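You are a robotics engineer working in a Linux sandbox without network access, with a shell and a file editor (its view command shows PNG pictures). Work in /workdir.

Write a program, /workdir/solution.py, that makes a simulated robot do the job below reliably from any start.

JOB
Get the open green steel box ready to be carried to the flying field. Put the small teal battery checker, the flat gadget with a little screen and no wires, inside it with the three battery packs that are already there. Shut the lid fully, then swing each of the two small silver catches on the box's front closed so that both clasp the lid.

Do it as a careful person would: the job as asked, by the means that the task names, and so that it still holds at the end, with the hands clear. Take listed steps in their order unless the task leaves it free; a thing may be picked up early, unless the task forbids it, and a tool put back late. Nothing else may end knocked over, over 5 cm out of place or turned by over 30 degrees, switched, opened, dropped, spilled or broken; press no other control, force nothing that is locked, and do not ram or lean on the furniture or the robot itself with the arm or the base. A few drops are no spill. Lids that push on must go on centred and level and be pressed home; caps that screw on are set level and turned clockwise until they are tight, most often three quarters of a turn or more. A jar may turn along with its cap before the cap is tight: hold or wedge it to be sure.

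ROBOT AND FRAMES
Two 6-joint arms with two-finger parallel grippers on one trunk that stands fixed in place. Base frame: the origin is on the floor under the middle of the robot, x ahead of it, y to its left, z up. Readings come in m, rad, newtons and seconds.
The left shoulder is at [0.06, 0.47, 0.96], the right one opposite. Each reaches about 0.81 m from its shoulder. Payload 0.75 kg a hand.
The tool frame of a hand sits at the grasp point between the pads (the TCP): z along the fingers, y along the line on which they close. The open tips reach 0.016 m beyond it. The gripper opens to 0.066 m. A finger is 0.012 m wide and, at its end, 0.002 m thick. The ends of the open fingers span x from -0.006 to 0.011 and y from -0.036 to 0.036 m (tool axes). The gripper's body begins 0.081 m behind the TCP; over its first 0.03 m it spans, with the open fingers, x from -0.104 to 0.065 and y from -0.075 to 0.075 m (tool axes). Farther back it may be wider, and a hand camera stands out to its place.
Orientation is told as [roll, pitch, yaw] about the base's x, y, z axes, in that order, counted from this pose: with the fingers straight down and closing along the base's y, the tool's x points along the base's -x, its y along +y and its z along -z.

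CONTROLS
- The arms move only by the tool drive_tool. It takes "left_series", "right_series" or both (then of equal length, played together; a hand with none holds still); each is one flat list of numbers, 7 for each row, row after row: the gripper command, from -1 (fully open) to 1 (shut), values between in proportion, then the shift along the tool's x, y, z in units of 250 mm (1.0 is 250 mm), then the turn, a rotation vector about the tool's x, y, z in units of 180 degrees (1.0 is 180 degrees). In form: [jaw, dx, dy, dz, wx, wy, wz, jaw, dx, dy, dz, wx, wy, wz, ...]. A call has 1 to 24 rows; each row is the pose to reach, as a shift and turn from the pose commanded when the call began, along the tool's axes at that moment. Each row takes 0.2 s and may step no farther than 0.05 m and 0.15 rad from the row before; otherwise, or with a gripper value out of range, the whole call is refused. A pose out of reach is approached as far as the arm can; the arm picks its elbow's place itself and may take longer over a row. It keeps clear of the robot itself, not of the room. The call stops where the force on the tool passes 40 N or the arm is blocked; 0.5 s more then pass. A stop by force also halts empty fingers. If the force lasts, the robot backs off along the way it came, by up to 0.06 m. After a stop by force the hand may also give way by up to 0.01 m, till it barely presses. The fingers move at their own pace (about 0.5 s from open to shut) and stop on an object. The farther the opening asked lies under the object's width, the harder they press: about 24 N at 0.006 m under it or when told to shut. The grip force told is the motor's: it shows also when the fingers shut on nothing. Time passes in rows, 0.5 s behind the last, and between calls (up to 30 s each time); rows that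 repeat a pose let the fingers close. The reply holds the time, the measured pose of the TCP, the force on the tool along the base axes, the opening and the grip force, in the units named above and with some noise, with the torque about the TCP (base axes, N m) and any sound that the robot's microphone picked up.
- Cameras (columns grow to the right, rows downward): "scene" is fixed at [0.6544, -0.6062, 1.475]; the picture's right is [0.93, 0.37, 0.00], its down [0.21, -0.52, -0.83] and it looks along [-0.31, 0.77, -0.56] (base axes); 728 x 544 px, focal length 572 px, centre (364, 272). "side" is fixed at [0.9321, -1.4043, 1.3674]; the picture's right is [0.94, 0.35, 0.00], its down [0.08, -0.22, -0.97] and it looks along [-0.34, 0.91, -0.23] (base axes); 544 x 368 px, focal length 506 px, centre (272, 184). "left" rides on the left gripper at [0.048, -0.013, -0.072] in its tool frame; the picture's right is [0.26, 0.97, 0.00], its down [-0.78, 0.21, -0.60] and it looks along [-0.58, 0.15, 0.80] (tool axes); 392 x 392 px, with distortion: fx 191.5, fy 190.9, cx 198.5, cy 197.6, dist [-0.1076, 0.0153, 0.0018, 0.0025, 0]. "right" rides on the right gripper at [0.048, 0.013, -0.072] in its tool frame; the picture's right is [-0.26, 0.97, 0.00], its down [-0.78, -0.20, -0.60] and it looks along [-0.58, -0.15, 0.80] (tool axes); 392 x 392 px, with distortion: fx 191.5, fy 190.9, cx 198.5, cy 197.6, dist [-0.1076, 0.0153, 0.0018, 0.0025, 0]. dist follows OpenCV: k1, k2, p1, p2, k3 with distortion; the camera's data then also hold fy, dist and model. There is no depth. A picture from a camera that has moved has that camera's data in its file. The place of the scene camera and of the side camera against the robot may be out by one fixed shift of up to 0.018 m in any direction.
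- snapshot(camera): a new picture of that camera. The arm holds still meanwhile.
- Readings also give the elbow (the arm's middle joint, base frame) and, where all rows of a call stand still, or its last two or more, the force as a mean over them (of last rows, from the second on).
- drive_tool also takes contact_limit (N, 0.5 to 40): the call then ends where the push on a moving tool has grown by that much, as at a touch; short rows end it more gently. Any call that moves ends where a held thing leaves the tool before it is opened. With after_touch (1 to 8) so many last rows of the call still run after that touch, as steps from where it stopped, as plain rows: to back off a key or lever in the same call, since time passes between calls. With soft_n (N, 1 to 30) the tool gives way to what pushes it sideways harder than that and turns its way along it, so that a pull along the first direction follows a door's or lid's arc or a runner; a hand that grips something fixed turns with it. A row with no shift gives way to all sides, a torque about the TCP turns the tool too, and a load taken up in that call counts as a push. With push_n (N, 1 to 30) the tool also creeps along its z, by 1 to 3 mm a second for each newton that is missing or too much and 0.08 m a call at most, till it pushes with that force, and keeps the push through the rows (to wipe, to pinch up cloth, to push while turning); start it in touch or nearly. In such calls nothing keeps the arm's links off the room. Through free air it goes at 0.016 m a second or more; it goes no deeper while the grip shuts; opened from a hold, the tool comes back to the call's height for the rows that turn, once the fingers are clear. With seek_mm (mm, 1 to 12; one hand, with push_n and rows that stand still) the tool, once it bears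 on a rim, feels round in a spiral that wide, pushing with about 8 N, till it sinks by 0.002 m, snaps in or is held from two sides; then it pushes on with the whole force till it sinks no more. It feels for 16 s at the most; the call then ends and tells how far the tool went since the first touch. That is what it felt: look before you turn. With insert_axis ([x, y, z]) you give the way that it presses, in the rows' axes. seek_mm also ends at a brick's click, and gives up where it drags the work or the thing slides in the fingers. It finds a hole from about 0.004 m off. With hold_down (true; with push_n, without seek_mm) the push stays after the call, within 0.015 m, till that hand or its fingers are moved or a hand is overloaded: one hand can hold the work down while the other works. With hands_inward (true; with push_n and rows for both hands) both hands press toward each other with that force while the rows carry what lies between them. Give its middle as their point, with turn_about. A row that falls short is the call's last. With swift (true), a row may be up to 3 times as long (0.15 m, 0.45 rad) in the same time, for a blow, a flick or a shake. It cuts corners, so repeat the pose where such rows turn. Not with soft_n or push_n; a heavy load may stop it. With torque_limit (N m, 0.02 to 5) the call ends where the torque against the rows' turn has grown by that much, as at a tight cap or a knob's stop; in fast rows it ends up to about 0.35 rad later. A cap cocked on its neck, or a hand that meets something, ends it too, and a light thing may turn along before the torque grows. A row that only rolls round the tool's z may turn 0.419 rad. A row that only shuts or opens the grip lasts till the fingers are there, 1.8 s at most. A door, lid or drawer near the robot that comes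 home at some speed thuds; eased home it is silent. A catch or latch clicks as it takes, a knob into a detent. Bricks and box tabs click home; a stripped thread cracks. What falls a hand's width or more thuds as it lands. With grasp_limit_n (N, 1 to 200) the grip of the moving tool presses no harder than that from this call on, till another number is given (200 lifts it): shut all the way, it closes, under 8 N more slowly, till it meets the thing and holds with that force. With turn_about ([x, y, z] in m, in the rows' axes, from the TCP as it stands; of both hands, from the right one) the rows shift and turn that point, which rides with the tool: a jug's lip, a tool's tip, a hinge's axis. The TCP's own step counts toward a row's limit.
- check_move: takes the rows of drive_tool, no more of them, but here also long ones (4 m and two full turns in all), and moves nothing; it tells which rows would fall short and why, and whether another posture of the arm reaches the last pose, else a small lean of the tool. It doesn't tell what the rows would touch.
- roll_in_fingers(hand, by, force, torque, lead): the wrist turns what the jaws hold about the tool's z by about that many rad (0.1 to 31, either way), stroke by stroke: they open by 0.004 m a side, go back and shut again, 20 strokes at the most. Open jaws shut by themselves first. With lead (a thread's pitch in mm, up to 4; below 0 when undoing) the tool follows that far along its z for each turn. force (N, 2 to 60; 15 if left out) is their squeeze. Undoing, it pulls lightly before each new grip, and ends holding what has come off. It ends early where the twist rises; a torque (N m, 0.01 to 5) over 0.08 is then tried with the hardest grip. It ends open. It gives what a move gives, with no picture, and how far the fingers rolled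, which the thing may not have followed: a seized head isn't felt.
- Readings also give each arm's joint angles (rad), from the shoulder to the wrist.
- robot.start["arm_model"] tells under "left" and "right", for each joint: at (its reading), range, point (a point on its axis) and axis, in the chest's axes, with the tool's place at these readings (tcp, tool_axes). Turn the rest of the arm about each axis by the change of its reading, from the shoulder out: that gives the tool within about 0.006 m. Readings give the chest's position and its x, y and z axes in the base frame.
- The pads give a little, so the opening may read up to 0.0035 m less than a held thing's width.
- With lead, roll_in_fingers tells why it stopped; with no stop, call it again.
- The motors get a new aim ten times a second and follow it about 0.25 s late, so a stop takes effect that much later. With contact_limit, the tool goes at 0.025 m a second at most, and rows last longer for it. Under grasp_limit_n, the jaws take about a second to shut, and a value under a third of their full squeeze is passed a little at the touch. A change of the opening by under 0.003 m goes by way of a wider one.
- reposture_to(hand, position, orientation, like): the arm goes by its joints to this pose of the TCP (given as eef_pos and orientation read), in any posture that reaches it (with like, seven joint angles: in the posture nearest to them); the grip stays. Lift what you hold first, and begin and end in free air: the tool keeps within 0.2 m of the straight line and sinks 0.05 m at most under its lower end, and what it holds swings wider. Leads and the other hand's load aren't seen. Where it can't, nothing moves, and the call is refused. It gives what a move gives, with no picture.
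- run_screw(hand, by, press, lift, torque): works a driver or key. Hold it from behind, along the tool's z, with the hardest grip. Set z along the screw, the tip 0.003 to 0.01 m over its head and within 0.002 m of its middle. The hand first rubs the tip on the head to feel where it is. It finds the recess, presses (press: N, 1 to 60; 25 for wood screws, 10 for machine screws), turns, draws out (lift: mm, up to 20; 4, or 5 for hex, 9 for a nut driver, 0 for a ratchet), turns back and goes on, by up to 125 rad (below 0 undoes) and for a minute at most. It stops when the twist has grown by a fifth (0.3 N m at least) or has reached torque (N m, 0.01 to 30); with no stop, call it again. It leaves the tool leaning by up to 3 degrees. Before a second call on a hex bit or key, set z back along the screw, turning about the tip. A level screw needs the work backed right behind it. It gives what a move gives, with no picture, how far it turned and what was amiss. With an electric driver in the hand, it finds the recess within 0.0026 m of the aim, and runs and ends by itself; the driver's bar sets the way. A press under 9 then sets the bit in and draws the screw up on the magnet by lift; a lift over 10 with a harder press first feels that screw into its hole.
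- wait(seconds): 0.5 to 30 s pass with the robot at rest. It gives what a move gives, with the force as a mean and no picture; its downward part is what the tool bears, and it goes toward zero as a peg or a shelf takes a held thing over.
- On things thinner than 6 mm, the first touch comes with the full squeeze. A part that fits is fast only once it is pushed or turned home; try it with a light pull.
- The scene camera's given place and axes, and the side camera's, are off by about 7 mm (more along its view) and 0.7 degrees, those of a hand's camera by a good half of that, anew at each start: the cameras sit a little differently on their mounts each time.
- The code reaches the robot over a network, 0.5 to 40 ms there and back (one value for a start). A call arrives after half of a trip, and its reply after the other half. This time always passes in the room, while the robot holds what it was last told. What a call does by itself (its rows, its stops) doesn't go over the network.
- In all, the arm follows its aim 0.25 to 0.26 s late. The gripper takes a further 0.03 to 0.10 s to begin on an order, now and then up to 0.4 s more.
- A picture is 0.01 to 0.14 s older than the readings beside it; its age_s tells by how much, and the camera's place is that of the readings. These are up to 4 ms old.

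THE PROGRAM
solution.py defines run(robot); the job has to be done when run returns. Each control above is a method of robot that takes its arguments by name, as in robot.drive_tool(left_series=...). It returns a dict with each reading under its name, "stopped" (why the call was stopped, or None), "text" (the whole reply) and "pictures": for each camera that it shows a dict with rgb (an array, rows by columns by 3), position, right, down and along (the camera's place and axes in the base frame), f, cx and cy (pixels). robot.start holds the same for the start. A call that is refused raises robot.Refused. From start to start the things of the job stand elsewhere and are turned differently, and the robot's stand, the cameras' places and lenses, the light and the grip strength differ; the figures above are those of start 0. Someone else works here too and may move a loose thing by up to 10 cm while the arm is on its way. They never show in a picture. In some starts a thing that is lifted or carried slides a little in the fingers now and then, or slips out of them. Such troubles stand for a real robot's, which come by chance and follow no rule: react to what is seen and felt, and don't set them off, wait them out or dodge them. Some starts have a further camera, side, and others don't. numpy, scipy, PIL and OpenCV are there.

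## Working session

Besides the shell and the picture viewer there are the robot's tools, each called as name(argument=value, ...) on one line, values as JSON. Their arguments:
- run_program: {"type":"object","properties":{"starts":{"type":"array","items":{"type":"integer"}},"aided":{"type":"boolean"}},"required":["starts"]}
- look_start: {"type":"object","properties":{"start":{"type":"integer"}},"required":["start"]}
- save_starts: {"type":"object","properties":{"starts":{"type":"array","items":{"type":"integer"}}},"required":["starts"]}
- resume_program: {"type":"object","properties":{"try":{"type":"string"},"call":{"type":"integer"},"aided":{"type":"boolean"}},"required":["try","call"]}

Start 0 reads:
clock: 0.0
left_eef_pos: [0.3001, 0.1895, 1.1561]
left_orientation: [0.007, 0.005, 0.0]
left_ft_force: [-0.1, 0.1, 1.0]
left_torque: [0.02, 0.04, 0.0]
left_gripper_width: 0.0659
left_gripper_force: 0.1
left_joint angles: [0.862, 0.101, 0.0, 1.119, 0.002, 1.93, 0.862]
left_elbow: [0.1181, 0.402, 1.2521]
right_eef_pos: [0.2768, -0.087, 1.1553]
right_orientation: [-0.009, 0.005, 0.002]
right_ft_force: [-0.5, -1.0, -0.7]
right_torque: [0.04, -0.04, -0.02]
right_gripper_width: 0.0659
right_gripper_force: 0.0
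right_joint angles: [1.056, 0.442, 0.0, 0.609, 0.0, 2.101, 1.052]
right_elbow: [0.15, -0.312, 1.206]
chest position: [0.0, -0.0001, 0.96]
chest axes: [[1.0, 0.0, 0.0], [0.0, 1.0, 0.0], [0.0, 0.0, 1.0]]
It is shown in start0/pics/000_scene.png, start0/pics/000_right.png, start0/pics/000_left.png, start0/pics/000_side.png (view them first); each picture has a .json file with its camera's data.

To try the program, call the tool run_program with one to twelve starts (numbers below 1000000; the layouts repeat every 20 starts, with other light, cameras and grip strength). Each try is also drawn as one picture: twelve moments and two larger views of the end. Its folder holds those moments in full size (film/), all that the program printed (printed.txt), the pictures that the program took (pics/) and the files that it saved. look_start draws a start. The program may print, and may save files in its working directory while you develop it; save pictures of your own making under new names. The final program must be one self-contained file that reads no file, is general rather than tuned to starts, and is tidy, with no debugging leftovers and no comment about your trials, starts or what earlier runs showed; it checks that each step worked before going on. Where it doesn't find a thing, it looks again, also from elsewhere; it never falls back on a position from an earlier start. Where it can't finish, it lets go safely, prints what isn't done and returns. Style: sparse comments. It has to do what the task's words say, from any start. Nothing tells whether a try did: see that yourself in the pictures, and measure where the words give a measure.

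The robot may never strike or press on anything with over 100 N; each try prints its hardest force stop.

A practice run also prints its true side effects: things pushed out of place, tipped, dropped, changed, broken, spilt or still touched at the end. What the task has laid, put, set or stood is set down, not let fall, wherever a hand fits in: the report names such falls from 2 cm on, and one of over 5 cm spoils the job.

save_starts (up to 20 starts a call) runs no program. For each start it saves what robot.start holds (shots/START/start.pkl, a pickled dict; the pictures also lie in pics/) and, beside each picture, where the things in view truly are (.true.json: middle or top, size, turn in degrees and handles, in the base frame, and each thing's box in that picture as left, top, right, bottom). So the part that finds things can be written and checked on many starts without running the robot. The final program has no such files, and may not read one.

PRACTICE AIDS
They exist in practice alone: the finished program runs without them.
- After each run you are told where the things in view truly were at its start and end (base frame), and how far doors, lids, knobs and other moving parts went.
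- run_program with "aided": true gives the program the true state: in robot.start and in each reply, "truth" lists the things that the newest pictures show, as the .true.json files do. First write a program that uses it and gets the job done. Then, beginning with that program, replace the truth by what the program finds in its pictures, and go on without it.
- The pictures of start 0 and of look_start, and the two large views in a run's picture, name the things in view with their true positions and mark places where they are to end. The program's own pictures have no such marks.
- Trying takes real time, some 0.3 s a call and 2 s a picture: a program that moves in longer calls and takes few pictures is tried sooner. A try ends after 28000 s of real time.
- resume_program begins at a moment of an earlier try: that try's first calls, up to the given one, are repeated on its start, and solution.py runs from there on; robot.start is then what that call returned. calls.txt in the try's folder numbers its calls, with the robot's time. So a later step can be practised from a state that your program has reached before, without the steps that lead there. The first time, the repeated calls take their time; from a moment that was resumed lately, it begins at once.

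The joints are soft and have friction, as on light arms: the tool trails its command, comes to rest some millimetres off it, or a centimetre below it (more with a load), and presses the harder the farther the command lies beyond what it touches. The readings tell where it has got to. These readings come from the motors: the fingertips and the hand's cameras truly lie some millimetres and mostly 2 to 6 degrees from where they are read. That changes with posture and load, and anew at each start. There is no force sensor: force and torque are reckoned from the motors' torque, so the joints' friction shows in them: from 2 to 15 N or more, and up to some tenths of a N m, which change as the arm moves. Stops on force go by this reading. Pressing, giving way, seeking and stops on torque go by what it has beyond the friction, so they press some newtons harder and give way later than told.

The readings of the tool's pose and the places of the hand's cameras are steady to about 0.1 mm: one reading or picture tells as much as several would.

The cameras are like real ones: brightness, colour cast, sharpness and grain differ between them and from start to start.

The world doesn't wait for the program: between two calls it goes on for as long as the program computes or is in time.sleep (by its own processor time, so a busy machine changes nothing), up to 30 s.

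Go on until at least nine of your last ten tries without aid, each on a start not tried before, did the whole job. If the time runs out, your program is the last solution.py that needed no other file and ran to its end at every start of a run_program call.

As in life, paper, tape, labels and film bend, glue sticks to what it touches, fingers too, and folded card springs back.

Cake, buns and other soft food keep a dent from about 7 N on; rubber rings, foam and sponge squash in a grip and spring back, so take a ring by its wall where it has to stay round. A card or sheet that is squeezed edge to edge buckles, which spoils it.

```bash
cd /workdir; ls -laR . | head -50; cat start0/pics/*.json; nproc; free -g; python3 -V; python3 -c "import cv2, scipy, numpy; print(cv2.__version__, scipy.__version__, numpy.__version__)"; pip list 2>/dev/null
```

```text
.:
total 16
drwxr-xr-x  4 agent agent 4096 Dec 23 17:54 .
drwxr-xr-x 22 root  root  4096 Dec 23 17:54 ..
drwxr-xr-x  2 agent agent 4096 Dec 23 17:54 pics
drwxr-xr-x  3 agent agent 4096 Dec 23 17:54 start0

./pics:
total 8
drwxr-xr-x 2 agent agent 4096 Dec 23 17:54 .
drwxr-xr-x 4 agent agent 4096 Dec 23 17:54 ..

./start0:
total 12
drwxr-xr-x 3 agent agent 4096 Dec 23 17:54 .
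drwxr-xr-x 4 agent agent 4096 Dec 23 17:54 ..
drwxr-xr-x 2 agent agent 4096 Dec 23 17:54 pics

./start0/pics:
total 1344
drwxr-xr-x 2 agent agent   4096 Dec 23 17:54 .
drwxr-xr-x 3 agent agent   4096 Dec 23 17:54 ..
-rw-r--r-- 1 agent agent    276 Jan  1  1970 000_left.json
-rw-r--r-- 1 agent agent 215676 Jan  1  1970 000_left.png
-rw-r--r-- 1 agent agent    278 Jan  1  1970 000_right.json
-rw-r--r-- 1 agent agent 224589 Jan  1  1970 000_right.png
-rw-r--r-- 1 agent agent    195 Jan  1  1970 000_scene.json
-rw-r--r-- 1 agent agent 608003 Jan  1  1970 000_scene.png
-rw-r--r-- 1 agent agent    197 Jan  1  1970 000_side.json
-rw-r--r-- 1 agent agent 297524 Jan  1  1970 000_side.png
{"position": [0.2528, 0.1768, 1.2285], "right": [-0.2562, 0.9666, 0.0061], "down": [0.7789, 0.2027, 0.5934], "along": [0.5723, 0.1568, -0.8048], "f": 191.5, "cx": 198.5, "cy": 197.6, "fy": 190.9, "dist": [-0.1076, 0.0153, 0.0018, 0.0025, 0], "model": "radial", "age_s": 0.035}{"position": [0.2292, -0.0734, 1.2275], "right": [0.2537, 0.9673, -0.0115], "down": [0.7792, -0.1972, 0.5949], "along": [0.5732, -0.1599, -0.8037], "f": 191.5, "cx": 198.5, "cy": 197.6, "fy": 190.9, "dist": [-0.1076, 0.0153, 0.0018, 0.0025, 0], "model": "radial", "age_s": 0.05}{"position": [0.6544, -0.6062, 1.475], "right": [0.9282, 0.372, 0.0], "down": [0.2095, -0.5228, -0.8263], "along": [-0.3074, 0.767, -0.5632], "f": 572.0, "cx": 364.0, "cy": 272.0, "age_s": 0.022}{"position": [0.9321, -1.4043, 1.3674], "right": [0.9361, 0.3518, 0.0], "down": [0.081, -0.2156, -0.9731], "along": [-0.3423, 0.9109, -0.2303], "f": 505.5, "cx": 272.0, "cy": 184.0, "age_s": 0.037}2
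               total        used        free      shared  buff/cache   available
Mem:               3           0           3           0           0           3
Swap:              0           0           0
Python 3.13.15
4.12.0 1.16.1 2.3.5
```

View /workdir/start0/pics/000_scene.png

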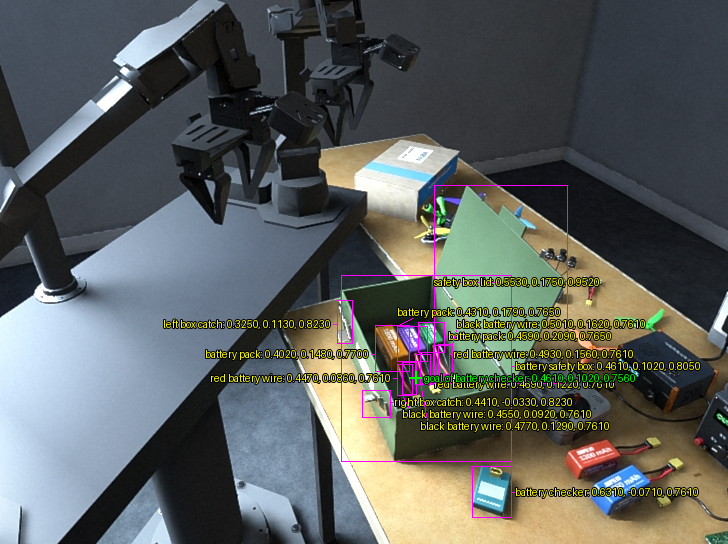

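View /workdir/start0/pics/000_right.png

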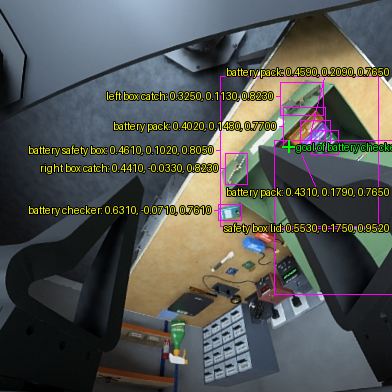

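View /workdir/start0/pics/000_left.png

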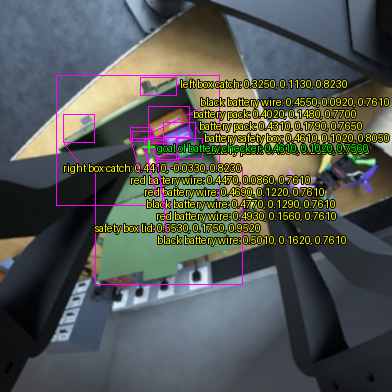

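View /workdir/start0/pics/000_side.png

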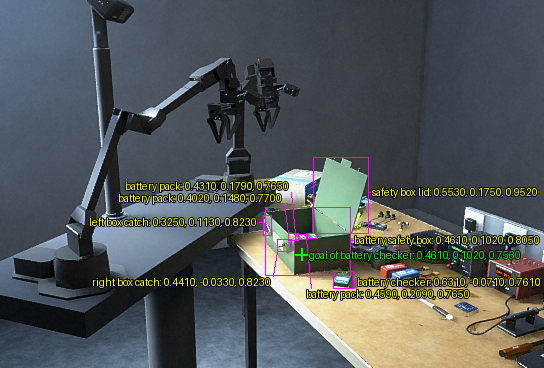

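save_starts(starts=[0,1,2,3,4,5,6,7,8,9,10,11,12,13,14,15,16,17,18,19])

```text
shots/0: start.pkl, pics/000_scene.true.json, pics/000_right.true.json, pics/000_left.true.json, pics/000_side.true.json
shots/1: start.pkl, pics/000_scene.true.json, pics/000_right.true.json, pics/000_left.true.json, pics/000_side.true.json
shots/2: start.pkl, pics/000_scene.true.json, pics/000_right.true.json, pics/000_left.true.json, pics/000_side.true.json
shots/3: start.pkl, pics/000_scene.true.json, pics/000_right.true.json, pics/000_left.true.json, pics/000_side.true.json
shots/4: start.pkl, pics/000_scene.true.json, pics/000_right.true.json, pics/000_left.true.json, pics/000_side.true.json
shots/5: start.pkl, pics/000_scene.true.json, pics/000_right.true.json, pics/000_left.true.json, pics/000_side.true.json
shots/6: start.pkl, pics/000_scene.true.json, pics/000_right.true.json, pics/000_left.true.json, pics/000_side.true.json
shots/7: start.pkl, pics/000_scene.true.json, pics/000_right.true.json, pics/000_left.true.json, pics/000_side.true.json
shots/8: start.pkl, pics/000_scene.true.json, pics/000_right.true.json, pics/000_left.true.json, pics/000_side.true.json
shots/9: start.pkl, pics/000_scene.true.json, pics/000_right.true.json, pics/000_left.true.json, pics/000_side.true.json
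shots/10: start.pkl, pics/000_scene.true.json, pics/000_right.true.json, pics/000_left.true.json, pics/000_side.true.json
shots/11: start.pkl, pics/000_scene.true.json, pics/000_right.true.json, pics/000_left.true.json, pics/000_side.true.json
shots/12: start.pkl, pics/000_scene.true.json, pics/000_right.true.json, pics/000_left.true.json, pics/000_side.true.json
shots/13: start.pkl, pics/000_scene.true.json, pics/000_right.true.json, pics/000_left.true.json, pics/000_side.true.json
shots/14: start.pkl, pics/000_scene.true.json, pics/000_right.true.json, pics/000_left.true.json, pics/000_side.true.json
shots/15: start.pkl, pics/000_scene.true.json, pics/000_right.true.json, pics/000_left.true.json, pics/000_side.true.json
shots/16: start.pkl, pics/000_scene.true.json, pics/000_right.true.json, pics/000_left.true.json, pics/000_side.true.json
shots/17: start.pkl, pics/000_scene.true.json, pics/000_right.true.json, pics/000_left.true.json, pics/000_side.true.json
shots/18: start.pkl, pics/000_scene.true.json, pics/000_right.true.json, pics/000_left.true.json, pics/000_side.true.json
shots/19: start.pkl, pics/000_scene.true.json, pics/000_right.true.json, pics/000_left.true.json, pics/000_side.true.json
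```

```bash
cd /workdir; ls -R shots/0 shots/1; cat shots/0/pics/000_scene.true.json; echo; python3 -c "
import pickle
s=pickle.load(open('shots/0/start.pkl','rb'))
for k,v in s.items():
    if k=='pictures':
        for c,p in v.items(): print(c,{a:(b if a!='rgb' else b.shape) for a,b in p.items()})
    else: print(k,repr(v))
"
```

```text
shots/0:
pics
start.pkl

shots/0/pics:
000_left.json
000_left.png
000_left.true.json
000_right.json
000_right.png
000_right.true.json
000_scene.json
000_scene.png
000_scene.true.json
000_side.json
000_side.png
000_side.true.json

shots/1:
pics
start.pkl

shots/1/pics:
000_left.json
000_left.png
000_left.true.json
000_right.json
000_right.png
000_right.true.json
000_scene.json
000_scene.png
000_scene.true.json
000_side.json
000_side.png
000_side.true.json
{"time_s": 0.0, "things": [{"name": "battery checker", "centre": [0.631, -0.071, 0.761], "size": [0.044, 0.066, 0.023], "yaw": 0.0, "tilt": 0, "foot_top_z": [0.75, 0.773], "box": [472, 466, 511, 517]}, {"name": "battery safety box", "centre": [0.461, 0.102, 0.805], "size": [0.3, 0.18, 0.11], "yaw": -52.0, "tilt": 0, "foot_top_z": [0.75, 0.86], "box": [341, 275, 511, 461]}, {"name": "safety box lid", "centre": [0.553, 0.175, 0.952], "handles": [[0.574, 0.191, 1.049]], "moves": "turns", "axis": [-0.62, 0.78, 0.0], "pivot": [0.533, 0.159, 0.861], "now": 105.0, "shut_open": [0.0, 105.0], "box": [434, 185, 567, 383]}, {"name": "left box catch", "centre": [0.325, 0.113, 0.823], "handles": [[0.329, 0.093, 0.815]], "moves": "turns", "axis": [-0.78, -0.62, 0.0], "pivot": [0.329, 0.112, 0.826], "now": 60.0, "shut_open": [0.0, 60.0], "box": [337, 300, 352, 343]}, {"name": "right box catch", "centre": [0.441, -0.033, 0.823], "handles": [[0.423, -0.025, 0.815]], "moves": "turns", "axis": [0.78,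 0.62, 0.0], "pivot": [0.441, -0.029, 0.826], "now": 60.0, "shut_open": [0.0, 60.0], "box": [362, 390, 390, 417]}, {"name": "battery pack", "centre": [0.402, 0.148, 0.77], "size": [0.088, 0.035, 0.034], "yaw": -50.0, "tilt": 0, "foot_top_z": [0.753, 0.787], "box": [375, 325, 409, 371]}, {"name": "battery pack", "centre": [0.431, 0.179, 0.765], "size": [0.07, 0.034, 0.025], "yaw": -52.0, "tilt": 0, "foot_top_z": [0.753, 0.778], "box": [397, 326, 427, 361]}, {"name": "battery pack", "centre": [0.459, 0.209, 0.765], "size": [0.06, 0.03, 0.024], "yaw": -53.0, "tilt": 0, "foot_top_z": [0.753, 0.777], "box": [418, 322, 444, 352]}, {"name": "red battery wire", "centre": [0.447, 0.086, 0.761], "corners": [[0.426, 0.111, 0.769], [0.426, 0.111, 0.769], [0.47, 0.061, 0.757], [0.47, 0.061, 0.757]], "top_z": 0.769, "box": [397, 364, 412, 395]}, {"name": "red battery wire", "centre": [0.469, 0.122, 0.761], "corners": [[0.449, 0.148, 0.769], [0.449, 0.148, 0.769], [0.491, 0.097, 0.757], [0.491, 0.097, 0.757]], "top_z": 0.769, "box": [415, 354, 430, 384]}, {"name": "black battery wire", "centre": [0.455, 0.092, 0.761], "corners": [[0.434, 0.118, 0.769], [0.434, 0.118, 0.769], [0.475, 0.066, 0.757], [0.475, 0.066, 0.757]], "top_z": 0.769, "box": [402, 362, 416, 394]}, {"name": "black battery wire", "centre": [0.477, 0.129, 0.761], "corners": [[0.456, 0.154, 0.769], [0.456, 0.154, 0.769], [0.496, 0.102, 0.757], [0.496, 0.102, 0.757]], "top_z": 0.769, "box": [420, 352, 434, 383]}, {"name": "red battery wire", "centre": [0.493, 0.156, 0.761], "corners": [[0.473, 0.182, 0.769], [0.473, 0.182, 0.769], [0.515, 0.131, 0.757], [0.515, 0.131, 0.757]], "top_z": 0.769, "box": [433, 345, 449, 375]}, {"name": "black battery wire", "centre": [0.501, 0.162, 0.761], "corners": [[0.481, 0.188, 0.769], [0.481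, 0.188, 0.769], [0.52, 0.135, 0.757], [0.52, 0.135, 0.757]], "top_z": 0.769, "box": [438, 344, 452, 374]}]}
stopped None
text 'clock: 0.0\nleft_eef_pos: [0.3001, 0.1895, 1.1561]\nleft_orientation: [0.007, 0.005, 0.0]\nleft_ft_force: [-0.1, 0.1, 1.0]\nleft_torque: [0.02, 0.04, 0.0]\nleft_gripper_width: 0.0659\nleft_gripper_force: 0.1\nleft_joint angles: [0.862, 0.101, 0.0, 1.119, 0.002, 1.93, 0.862]\nleft_elbow: [0.1181, 0.402, 1.2521]\nright_eef_pos: [0.2768, -0.087, 1.1553]\nright_orientation: [-0.009, 0.005, 0.002]\nright_ft_force: [-0.5, -1.0, -0.7]\nright_torque: [0.04, -0.04, -0.02]\nright_gripper_width: 0.0659\nright_gripper_force: 0.0\nright_joint angles: [1.056, 0.442, 0.0, 0.609, 0.0, 2.101, 1.052]\nright_elbow: [0.15, -0.312, 1.206]\nchest position: [0.0, -0.0001, 0.96]\nchest axes: [[1.0, 0.0, 0.0], [0.0, 1.0, 0.0], [0.0, 0.0, 1.0]]'
clock 0.0
left_eef_pos [0.3001, 0.1895, 1.1561]
left_orientation [0.007, 0.005, 0.0]
left_ft_force [-0.1, 0.1, 1.0]
left_torque [0.02, 0.04, 0.0]
left_gripper_width 0.0659
left_gripper_force 0.1
left_joint angles [0.862, 0.101, 0.0, 1.119, 0.002, 1.93, 0.862]
left_elbow [0.1181, 0.402, 1.2521]
right_eef_pos [0.2768, -0.087, 1.1553]
right_orientation [-0.009, 0.005, 0.002]
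right_ft_force [-0.5, -1.0, -0.7]
right_torque [0.04, -0.04, -0.02]
right_gripper_width 0.0659
right_gripper_force 0.0
right_joint angles [1.056, 0.442, 0.0, 0.609, 0.0, 2.101, 1.052]
right_elbow [0.15, -0.312, 1.206]
chest position [0.0, -0.0001, 0.96]
chest axes [[1.0, 0.0, 0.0], [0.0, 1.0, 0.0], [0.0, 0.0, 1.0]]
scene {'position': array([ 0.6544, -0.6062,  1.475 ]), 'right': array([0.9282, 0.372 , 0.    ]), 'down': array([ 0.2095, -0.5228, -0.8263]), 'along': array([-0.3074,  0.767 , -0.5632]), 'f': 572.0, 'cx': 364.0, 'cy': 272.0, 'age_s': 0.022, 'rgb': (544, 728, 3)}
right {'position': array([ 0.2292, -0.0734,  1.2275]), 'right': array([ 0.2537,  0.9673, -0.0115]), 'down': array([ 0.7792, -0.1972,  0.5949]), 'along': array([ 0.5732, -0.1599, -0.8037]), 'f': 191.5, 'cx': 198.5, 'cy': 197.6, 'fy': 190.9, 'dist': array([-0.1076,  0.0153,  0.0018,  0.0025,  0.    ]), 'model': 'radial', 'age_s': 0.05, 'rgb': (392, 392, 3)}
left {'position': array([0.2528, 0.1768, 1.2285]), 'right': array([-0.2562,  0.9666,  0.0061]), 'down': array([0.7789, 0.2027, 0.5934]), 'along': array([ 0.5723,  0.1568, -0.8048]), 'f': 191.5, 'cx': 198.5, 'cy': 197.6, 'fy': 190.9, 'dist': array([-0.1076,  0.0153,  0.0018,  0.0025,  0.    ]), 'model': 'radial', 'age_s': 0.035, 'rgb': (392, 392, 3)}
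side {'position': array([ 0.9321, -1.4043,  1.3674]), 'right': array([0.9361, 0.3518, 0.    ]), 'down': array([ 0.081 , -0.2156, -0.9731]), 'along': array([-0.3423,  0.9109, -0.2303]), 'f': 505.5, 'cx': 272.0, 'cy': 184.0, 'age_s': 0.037, 'rgb': (368, 544, 3)}
arm_model {'left': {'at': [0.86254, 0.10071, 0.0, 1.11911, 0.00105, 1.93103, 0.86254], 'range': [[-3.05433, 3.05433], [-1.81514, 1.22173], [0.0, 0.0], [0.03491, 3.10669], [-3.05433, 3.05433], [-1.8326, 2.19911], [-3.05433, 3.05433]], 'point': [[0.06, 0.47, -0.048], [0.06, 0.47, 0.0], [0.06, 0.47, 0.0], [0.1182, 0.4021, 0.2925], [0.2403, 0.2595, 0.3613], [0.3014, 0.1881, 0.3956], [0.3007, 0.1888, 0.2909]], 'axis': [[0.0, 0.0, -1.0], [0.7595, 0.6505, 0.0], [0.0, 0.0, 0.0], [0.7595, 0.6505, 0.0], [-0.6109, 0.7132, -0.3439], [0.7597, 0.6503, -0.0009], [0.0067, -0.0063, 1.0]], 'slides': [False, False, False, False, False, False, False], 'tcp': [0.3002, 0.1894, 0.1959], 'tool_axes': [[-1.0, -0.0004, 0.0059], [-0.0004, 1.0, 0.0063], [-0.0059, 0.0063, -1.0]]}, 'right': {'at': [1.05558, 0.44122, 0.0, 0.60947, 0.00087, 2.10173, 1.05261], 'range': [[-3.05433, 3.05433], [-1.81514, 1.22173], [0.0, 0.0], [0.03491, 3.10669], [-3.05433, 3.05433], [-1.8326, 2.19911], [-3.05433, 3.05433]], 'point': [[0.06, -0.47, -0.0481], [0.06, -0.47, 0.0], [0.06, -0.47, 0.0], [0.1497, -0.3117, 0.2458], [0.2352, -0.1606, 0.3452], [0.278, -0.0851, 0.3949], [0.2773, -0.0861, 0.2902]], 'axis': [[0.0, 0.0, 1.0], [-0.8702, 0.4928, 0.0], [0.0, 0.0, 0.0], [-0.8702, 0.4928, 0.0], [0.4276, 0.7551, 0.4969], [-0.8703, 0.4924, 0.0007], [-0.006, -0.0092, -0.9999]], 'slides': [False, False, False, False, False, False, False], 'tcp': [0.2768, -0.087, 0.1952], 'tool_axes': [[-1.0, -0.0024, 0.0052], [-0.0025, 1.0, -0.0092], [-0.0052, -0.0092, -0.9999]]}}
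```

```bash
cd /workdir; cat > summ.py <<'E'
import json,pickle,glob,numpy as np,sys
for i in range(20):
    s=pickle.load(open(f'shots/{i}/start.pkl','rb'))
    th={}
    for f in glob.glob(f'shots/{i}/pics/*.true.json'):
        for t in json.load(open(f))['things']:
            th.setdefault(t['name'],[])
            if not any(np.allclose(t['centre'],u['centre']) for u in th[t['name']]): th[t['name']].append(t)
    print('==',i,[c for c in s.get('pictures',s) if c in('scene','side','left','right')], s['left_eef_pos'],s['right_eef_pos'],s['chest position'], s['arm_model']['left']['point'][1])
    b=th['battery safety box'][0]
    y=np.radians(b['yaw']);R=np.array([[np.cos(y),-np.sin(y),0],[np.sin(y),np.cos(y),0],[0,0,1]])
    o=np.array(b['centre']);o[2]=b['foot_top_z'][0]
    L=lambda p:np.round(R.T@(np.array(p)-o),3).tolist()
    print(' box',b['centre'],b['size'],b['yaw'],b['foot_top_z'])
    c=th['battery checker'][0];print(' chk',c['centre'],c['size'],c['yaw'],L(c['centre']),'rel yaw',c['yaw']-b['yaw'])
    l=th['safety box lid'][0];print(' lid',L(l['centre']),'h',L(l['handles'][0]),'piv',L(l['pivot']),l['now'],l['shut_open'])
    for n in('left box catch','right box catch'):
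        if n in th:
            l=th[n][0];print(' ',n,L(l['centre']),'h',L(l['handles'][0]),'piv',L(l['pivot']),l['now'],l['shut_open'])
    print('  packs',[(L(p['centre']),p['size'],p['yaw']-b['yaw']) for p in th['battery pack']])
    print('  other',[n for n in th if n not in('battery safety box','battery checker','safety box lid','left box catch','right box catch','battery pack')])
E
python3 summ.py
```

```text
== 0 ['scene', 'right', 'left', 'side'] [0.3001, 0.1895, 1.1561] [0.2768, -0.087, 1.1553] [0.0, -0.0001, 0.96] [0.06, 0.47, 0.0]
 box [0.461, 0.102, 0.805] [0.3, 0.18, 0.11] -52.0 [0.75, 0.86]
 chk [0.631, -0.071, 0.761] [0.044, 0.066, 0.023] 0.0 [0.241, 0.027, 0.011] rel yaw 52.0
 lid [-0.001, 0.117, 0.202] h [-0.001, 0.144, 0.299] piv [-0.001, 0.092, 0.111] 105.0 [0.0, 105.0]
  left box catch [-0.092, -0.1, 0.073] h [-0.074, -0.11, 0.065] piv [-0.089, -0.098, 0.076] 60.0 [0.0, 60.0]
  right box catch [0.094, -0.099, 0.073] h [0.077, -0.108, 0.065] piv [0.091, -0.096, 0.076] 60.0 [0.0, 60.0]
  packs [([-0.073, -0.018, 0.02], [0.088, 0.035, 0.034], 2.0), ([-0.079, 0.024, 0.015], [0.07, 0.034, 0.025], 0.0), ([-0.086, 0.064, 0.015], [0.06, 0.03, 0.024], -1.0)]
  other ['red battery wire', 'black battery wire']
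== 1 ['scene', 'right', 'left', 'side'] [0.3005, 0.4699, 1.1579] [0.2892, -0.4325, 1.1572] [-0.0, -0.0, 0.9601] [0.06, 0.47, 0.0]
 box [0.338, -0.291, 0.805] [0.3, 0.18, 0.11] -83.0 [0.75, 0.86]
 chk [0.429, -0.525, 0.761] [0.044, 0.066, 0.023] -176.0 [0.243, 0.062, 0.011] rel yaw -93.0
 lid [-0.001, 0.118, 0.202] h [-0.0, 0.144, 0.299] piv [-0.001, 0.092, 0.111] 105.0 [0.0, 105.0]
  left box catch [-0.093, -0.099, 0.073] h [-0.075, -0.11, 0.065] piv [-0.09, -0.098, 0.076] 60.0 [0.0, 60.0]
  right box catch [0.094, -0.099, 0.073] h [0.076, -0.109, 0.065] piv [0.091, -0.097, 0.076] 60.0 [0.0, 60.0]
  packs [([-0.073, -0.017, 0.02], [0.088, 0.035, 0.034], 1.0)]
  other ["orange pack's plug", 'red battery wire', 'black battery wire', "purple pack's plug", "green pack's plug"]
== 2 ['scene', 'right', 'left', 'side'] [0.2866, 0.2078, 1.1563] [0.2839, -0.6197, 1.1476] [-0.0001, -0.0001, 0.9599] [0.06, 0.47, 0.0]
 box [0.471, 0.154, 0.805] [0.3, 0.18, 0.11] -36.0 [0.75, 0.86]
 chk [0.663, -0.228, 0.761] [0.044, 0.066, 0.023] -66.0 [0.38, -0.196, 0.011] rel yaw -30.0
 lid [-0.001, 0.118, 0.202] h [-0.001, 0.144, 0.299] piv [-0.001, 0.092, 0.111] 105.0 [0.0, 105.0]
  left box catch [-0.093, -0.1, 0.073] h [-0.075, -0.109, 0.065] piv [-0.09, -0.097, 0.076] 60.0 [0.0, 60.0]
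  right box catch [0.094, -0.099, 0.073] h [0.076, -0.108, 0.065] piv [0.091, -0.096, 0.076] 60.0 [0.0, 60.0]
  packs [([-0.073, -0.017, 0.02], [0.088, 0.035, 0.034], 1.0), ([-0.079, 0.024, 0.015], [0.07, 0.034, 0.025], 0.0), ([-0.086, 0.065, 0.015], [0.06, 0.03, 0.024], -1.0)]
  other ['red battery wire', 'black battery wire']
== 3 ['scene', 'right', 'left', 'side'] [0.2815, 0.2158, 1.1566] [0.3002, -0.4706, 1.1583] [0.0001, -0.0001, 0.9599] [0.06, 0.47, 0.0]
 box [0.411, 0.141, 0.805] [0.3, 0.18, 0.11] -40.0 [0.75, 0.86]
 chk [0.669, -0.15, 0.761] [0.044, 0.066, 0.023] -71.0 [0.385, -0.057, 0.011] rel yaw -31.0
 lid [0.0, 0.118, 0.202] h [0.001, 0.143, 0.299] piv [0.0, 0.092, 0.111] 105.0 [0.0, 105.0]
  left box catch [-0.094, -0.1, 0.073] h [-0.076, -0.108, 0.065] piv [-0.091, -0.097, 0.076] 60.0 [0.0, 60.0]
  right box catch [0.092, -0.1, 0.073] h [0.075, -0.109, 0.065] piv [0.089, -0.097, 0.076] 60.0 [0.0, 60.0]
  packs [([-0.073, -0.017, 0.02], [0.088, 0.035, 0.034], 1.0), ([-0.079, 0.024, 0.015], [0.07, 0.034, 0.025], 0.0), ([-0.084, 0.065, 0.015], [0.06, 0.03, 0.024], -1.0)]
  other ['red battery wire', 'black battery wire', "purple pack's plug", "green pack's plug"]
== 4 ['scene', 'right', 'left', 'side'] [0.2591, 0.1307, 1.1552] [0.3003, -0.4702, 1.1578] [0.0, -0.0002, 0.9599] [0.06, 0.47, 0.0]
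 box [0.427, 0.11, 0.805] [0.3, 0.18, 0.11] -39.0 [0.75, 0.86]
 chk [0.677, -0.236, 0.761] [0.044, 0.066, 0.023] -144.0 [0.412, -0.112, 0.011] rel yaw -105.0
 lid [0.0, 0.119, 0.202] h [0.0, 0.144, 0.299] piv [-0.0, 0.092, 0.111] 105.0 [0.0, 105.0]
  left box catch [-0.094, -0.099, 0.073] h [-0.075, -0.109, 0.065] piv [-0.09, -0.096, 0.076] 60.0 [0.0, 60.0]
  right box catch [0.093, -0.099, 0.073] h [0.075, -0.109, 0.065] piv [0.09, -0.097, 0.076] 60.0 [0.0, 60.0]
  packs [([-0.073, -0.017, 0.02], [0.088, 0.035, 0.034], 1.0), ([-0.079, 0.025, 0.015], [0.07, 0.034, 0.025], 0.0), ([-0.085, 0.065, 0.015], [0.06, 0.03, 0.024], -1.0)]
  other ['red battery wire', 'black battery wire', "orange pack's plug"]
== 5 ['scene', 'right', 'left', 'side'] [0.2959, 0.1949, 1.1559] [0.3005, -0.47, 1.1579] [-0.0001, 0.0002, 0.96] [0.06, 0.47, 0.0]
 box [0.402, 0.144, 0.805] [0.3, 0.18, 0.11] -37.0 [0.75, 0.86]
 chk [0.632, -0.257, 0.761] [0.044, 0.066, 0.023] 85.0 [0.425, -0.182, 0.011] rel yaw 122.0
 lid [0.0, 0.118, 0.202] h [-0.001, 0.144, 0.299] piv [-0.0, 0.091, 0.111] 105.0 [0.0, 105.0]
  left box catch [-0.092, -0.101, 0.073] h [-0.074, -0.11, 0.065] piv [-0.089, -0.098, 0.076] 60.0 [0.0, 60.0]
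  right box catch [0.095, -0.099, 0.073] h [0.077, -0.109, 0.065] piv [0.091, -0.096, 0.076] 60.0 [0.0, 60.0]
  packs [([-0.072, -0.018, 0.02], [0.088, 0.035, 0.034], 1.0), ([-0.079, 0.023, 0.015], [0.07, 0.034, 0.025], 0.0), ([-0.085, 0.064, 0.015], [0.06, 0.03, 0.024], -1.0)]
  other ['red battery wire', 'black battery wire', "purple pack's plug", "green pack's plug"]
== 6 ['scene', 'right', 'left', 'side'] [0.2669, 0.1131, 1.1557] [0.2553, -0.1377, 1.1559] [-0.0, 0.0001, 0.9601] [0.06, 0.47, 0.0]
 box [0.502, 0.042, 0.805] [0.3, 0.18, 0.11] -45.0 [0.75, 0.86]
 chk [0.656, -0.16, 0.761] [0.044, 0.066, 0.023] -42.0 [0.252, -0.034, 0.011] rel yaw 3.0
 lid [-0.001, 0.118, 0.202] h [0.0, 0.144, 0.299] piv [-0.0, 0.092, 0.111] 105.0 [0.0, 105.0]
  left box catch [-0.093, -0.099, 0.073] h [-0.076, -0.108, 0.065] piv [-0.09, -0.097, 0.076] 60.0 [0.0, 60.0]
  right box catch [0.093, -0.099, 0.073] h [0.075, -0.109, 0.065] piv [0.09, -0.097, 0.076] 60.0 [0.0, 60.0]
  packs [([-0.074, -0.017, 0.02], [0.088, 0.035, 0.034], 1.0), ([-0.079, 0.024, 0.015], [0.07, 0.034, 0.025], 0.0), ([-0.085, 0.065, 0.015], [0.06, 0.03, 0.024], -1.0)]
  other []
== 7 ['scene', 'right', 'left', 'side'] [0.3017, 0.186, 1.1557] [0.2726, -0.6346, 1.1496] [0.0001, 0.0001, 0.9598] [0.06, 0.47, 0.0]
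 box [0.502, 0.113, 0.805] [0.3, 0.18, 0.11] -45.0 [0.75, 0.86]
 chk [0.723, -0.213, 0.761] [0.044, 0.066, 0.023] 176.0 [0.387, -0.074, 0.011] rel yaw 221.0
 lid [-0.001, 0.118, 0.202] h [0.0, 0.144, 0.299] piv [-0.0, 0.092, 0.111] 105.0 [0.0, 105.0]
  left box catch [-0.093, -0.099, 0.073] h [-0.075, -0.109, 0.065] piv [-0.09, -0.097, 0.076] 60.0 [0.0, 60.0]
  right box catch [0.093, -0.099, 0.073] h [0.075, -0.109, 0.065] piv [0.09, -0.097, 0.076] 60.0 [0.0, 60.0]
  packs [([-0.074, -0.017, 0.02], [0.088, 0.035, 0.034], 1.0), ([-0.079, 0.024, 0.015], [0.07, 0.034, 0.025], 0.0), ([-0.085, 0.065, 0.015], [0.06, 0.03, 0.024], -1.0)]
  other ['red battery wire', 'black battery wire']
== 8 ['scene', 'right', 'left', 'side'] [0.2599, 0.1294, 1.1554] [0.2617, -0.1256, 1.178] [0.0002, 0.0001, 0.9601] [0.06, 0.47, 0.0]
 box [0.421, 0.033, 0.805] [0.3, 0.18, 0.11] -95.0 [0.75, 0.86]
 chk [0.523, -0.286, 0.761] [0.044, 0.066, 0.023] -78.0 [0.309, 0.129, 0.011] rel yaw 17.0
 lid [-0.0, 0.118, 0.202] h [0.0, 0.144, 0.299] piv [-0.0, 0.092, 0.111] 105.0 [0.0, 105.0]
  left box catch [-0.094, -0.1, 0.073] h [-0.076, -0.109, 0.065] piv [-0.09, -0.097, 0.076] 60.0 [0.0, 60.0]
  right box catch [0.093, -0.099, 0.073] h [0.075, -0.109, 0.065] piv [0.09, -0.098, 0.076] 60.0 [0.0, 60.0]
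  packs [([-0.073, -0.016, 0.02], [0.088, 0.035, 0.034], 1.0), ([-0.079, 0.024, 0.015], [0.07, 0.034, 0.025], 0.0)]
  other ['red battery wire', 'black battery wire', "orange pack's plug"]
== 9 ['scene', 'right', 'left', 'side'] [0.2727, 0.227, 1.1568] [0.3004, -0.47, 1.1579] [-0.0001, 0.0, 0.9602] [0.06, 0.47, 0.0]
 box [0.424, 0.163, 0.805] [0.3, 0.18, 0.11] -47.0 [0.75, 0.86]
 chk [0.654, -0.161, 0.761] [0.044, 0.066, 0.023] -123.0 [0.394, -0.053, 0.011] rel yaw -76.0
 lid [-0.001, 0.118, 0.202] h [-0.001, 0.144, 0.299] piv [-0.0, 0.092, 0.111] 105.0 [0.0, 105.0]
  left box catch [-0.093, -0.1, 0.073] h [-0.076, -0.109, 0.065] piv [-0.091, -0.097, 0.076] 60.0 [0.0, 60.0]
  right box catch [0.093, -0.099, 0.073] h [0.075, -0.108, 0.065] piv [0.09, -0.097, 0.076] 60.0 [0.0, 60.0]
  packs [([-0.074, -0.017, 0.02], [0.088, 0.035, 0.034], 1.0), ([-0.079, 0.023, 0.015], [0.07, 0.034, 0.025], 0.0), ([-0.086, 0.065, 0.015], [0.06, 0.03, 0.024], -1.0)]
  other ['red battery wire', 'black battery wire', "orange pack's plug", "purple pack's plug"]
== 10 ['scene', 'right', 'left', 'side'] [0.2796, 0.0774, 1.1553] [0.2997, -0.1897, 1.1564] [-0.0002, 0.0002, 0.9599] [0.06, 0.47, 0.0]
 box [0.445, 0.005, 0.805] [0.3, 0.18, 0.11] -91.0 [0.75, 0.86]
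 chk [0.501, -0.341, 0.761] [0.044, 0.066, 0.023] 50.0 [0.345, 0.062, 0.011] rel yaw 141.0
 lid [-0.0, 0.118, 0.202] h [0.0, 0.144, 0.299] piv [0.0, 0.092, 0.111] 105.0 [0.0, 105.0]
  left box catch [-0.093, -0.099, 0.073] h [-0.076, -0.108, 0.065] piv [-0.09, -0.097, 0.076] 60.0 [0.0, 60.0]
  right box catch [0.093, -0.099, 0.073] h [0.075, -0.11, 0.065] piv [0.09, -0.097, 0.076] 60.0 [0.0, 60.0]
  packs [([-0.073, -0.016, 0.02], [0.088, 0.035, 0.034], 1.0), ([-0.078, 0.025, 0.015], [0.07, 0.034, 0.025], 0.0)]
  other ['red battery wire', 'black battery wire', "orange pack's plug"]
== 11 ['scene', 'right', 'left', 'side'] [0.3, 0.4706, 1.1581] [0.3614, -0.4154, 1.1569] [-0.0001, -0.0, 0.9599] [0.06, 0.47, 0.0]
 box [0.363, -0.142, 0.805] [0.3, 0.18, 0.11] -92.0 [0.75, 0.86]
 chk [0.422, -0.558, 0.761] [0.044, 0.066, 0.023] 125.0 [0.414, 0.073, 0.011] rel yaw 217.0
 lid [-0.0, 0.118, 0.202] h [-0.0, 0.144, 0.299] piv [-0.0, 0.092, 0.111] 105.0 [0.0, 105.0]
  left box catch [-0.094, -0.099, 0.073] h [-0.075, -0.109, 0.065] piv [-0.09, -0.097, 0.076] 60.0 [0.0, 60.0]
  right box catch [0.094, -0.1, 0.073] h [0.076, -0.109, 0.065] piv [0.09, -0.097, 0.076] 60.0 [0.0, 60.0]Traceback (most recent call last):
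  File "/workdir/summ.py", line 20, in <module>
    print('  packs',[(L(p['centre']),p['size'],p['yaw']-b['yaw']) for p in th['battery pack']])
                                                                           ~~^^^^^^^^^^^^^^^^
KeyError: 'battery pack'
```

```bash
cd /workdir; mkdir -p v; python3 -c "
import cv2,numpy as np
for k in range(0,20,4):
    ims=[cv2.imread(f'shots/{i}/pics/000_scene.png') for i in range(k,k+4)]
    print([im.shape for im in ims])
    ims=[cv2.resize(im,(728,544)) for im in ims]
    for j,im in enumerate(ims): cv2.putText(im,str(k+j),(10,30),0,1,(0,255,255),2)
    cv2.imwrite(f'v/m{k}.png',np.vstack([np.hstack(ims[:2]),np.hstack(ims[2:])]))
"
```

```text
[(544, 728, 3), (544, 728, 3), (544, 728, 3), (544, 728, 3)]
[(544, 728, 3), (544, 728, 3), (544, 728, 3), (544, 728, 3)]
[(544, 728, 3), (544, 728, 3), (544, 728, 3), (544, 728, 3)]
[(544, 728, 3), (544, 728, 3), (544, 728, 3), (544, 728, 3)]
[(544, 728, 3), (544, 728, 3), (544, 728, 3), (544, 728, 3)]
```

```bash
cd /workdir; sed -i "s/th\['battery pack'\]/th.get('battery pack',[])/" summ.py; python3 summ.py | grep -E "^==|^ box|^ chk" | tail -30
```

```text
== 10 ['scene', 'right', 'left', 'side'] [0.2796, 0.0774, 1.1553] [0.2997, -0.1897, 1.1564] [-0.0002, 0.0002, 0.9599] [0.06, 0.47, 0.0]
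 box [0.445, 0.005, 0.805] [0.3, 0.18, 0.11] -91.0 [0.75, 0.86]
 chk [0.501, -0.341, 0.761] [0.044, 0.066, 0.023] 50.0 [0.345, 0.062, 0.011] rel yaw 141.0
== 11 ['scene', 'right', 'left', 'side'] [0.3, 0.4706, 1.1581] [0.3614, -0.4154, 1.1569] [-0.0001, -0.0, 0.9599] [0.06, 0.47, 0.0]
 box [0.363, -0.142, 0.805] [0.3, 0.18, 0.11] -92.0 [0.75, 0.86]
 chk [0.422, -0.558, 0.761] [0.044, 0.066, 0.023] 125.0 [0.414, 0.073, 0.011] rel yaw 217.0
== 12 ['scene', 'right', 'left', 'side'] [0.2594, 0.1303, 1.1561] [0.2774, -0.0851, 1.1555] [-0.0001, 0.0, 0.9602] [0.06, 0.47, 0.0]
 box [0.424, 0.05, 0.805] [0.3, 0.18, 0.11] -93.0 [0.75, 0.86]
 chk [0.463, -0.26, 0.761] [0.044, 0.066, 0.023] 171.0 [0.308, 0.055, 0.011] rel yaw 264.0
== 13 ['scene', 'right', 'left', 'side'] [0.285, 0.3065, 1.1571] [0.3005, -0.4702, 1.1583] [-0.0001, 0.0, 0.96] [0.06, 0.47, 0.0]
 box [0.436, 0.205, 0.805] [0.3, 0.18, 0.11] -47.0 [0.75, 0.86]
 chk [0.615, -0.11, 0.761] [0.044, 0.066, 0.023] 133.0 [0.352, -0.084, 0.011] rel yaw 180.0
== 14 ['scene', 'right', 'left', 'side'] [0.2658, 0.1155, 1.1554] [0.2658, -0.6434, 1.1476] [0.0001, 0.0, 0.96] [0.06, 0.47, 0.0]
 box [0.472, 0.078, 0.805] [0.3, 0.18, 0.11] -51.0 [0.75, 0.86]
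 chk [0.66, -0.136, 0.761] [0.044, 0.066, 0.023] 153.0 [0.285, 0.011, 0.011] rel yaw 204.0
== 15 ['scene', 'right', 'left', 'side'] [0.2619, 0.1251, 1.1553] [0.268, -0.1119, 1.1549] [-0.0, 0.0, 0.9602] [0.06, 0.47, 0.0]
 box [0.406, 0.06, 0.805] [0.3, 0.18, 0.11] -84.0 [0.75, 0.86]
 chk [0.506, -0.173, 0.761] [0.044, 0.066, 0.023] -132.0 [0.242, 0.075, 0.011] rel yaw -48.0
== 16 ['scene', 'right', 'left', 'side'] [0.2716, 0.1023, 1.155] [0.2807, -0.0727, 1.1541] [-0.0001, 0.0001, 0.96] [0.06, 0.47, 0.0]
 box [0.467, 0.078, 0.805] [0.3, 0.18, 0.11] -45.0 [0.75, 0.86]
 chk [0.605, -0.074, 0.761] [0.044, 0.066, 0.023] -161.0 [0.205, -0.01, 0.011] rel yaw -116.0
== 17 ['scene', 'right', 'left', 'side'] [0.2592, 0.1306, 1.1556] [0.2778, -0.0851, 1.1549] [0.0001, 0.0001, 0.9601] [0.06, 0.47, 0.0]
 box [0.416, 0.098, 0.805] [0.3, 0.18, 0.11] -42.0 [0.75, 0.86]
 chk [0.626, -0.186, 0.761] [0.044, 0.066, 0.023] 124.0 [0.346, -0.071, 0.011] rel yaw 166.0
== 18 ['scene', 'right', 'left', 'side'] [0.2683, 0.1111, 1.155] [0.2697, -0.1077, 1.1554] [-0.0002, -0.0, 0.9601] [0.06, 0.47, 0.0]
 box [0.433, 0.034, 0.805] [0.3, 0.18, 0.11] -86.0 [0.75, 0.86]
 chk [0.483, -0.316, 0.761] [0.044, 0.066, 0.023] 133.0 [0.353, 0.025, 0.011] rel yaw 219.0
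== 19 ['scene', 'right', 'left', 'side'] [0.2823, 0.214, 1.1573] [0.3007, -0.4698, 1.158] [-0.0001, -0.0001, 0.9599] [0.06, 0.47, 0.0]
 box [0.411, 0.129, 0.805] [0.3, 0.18, 0.11] -51.0 [0.75, 0.86]
 chk [0.613, -0.187, 0.761] [0.044, 0.066, 0.023] -87.0 [0.373, -0.042, 0.011] rel yaw -36.0
```

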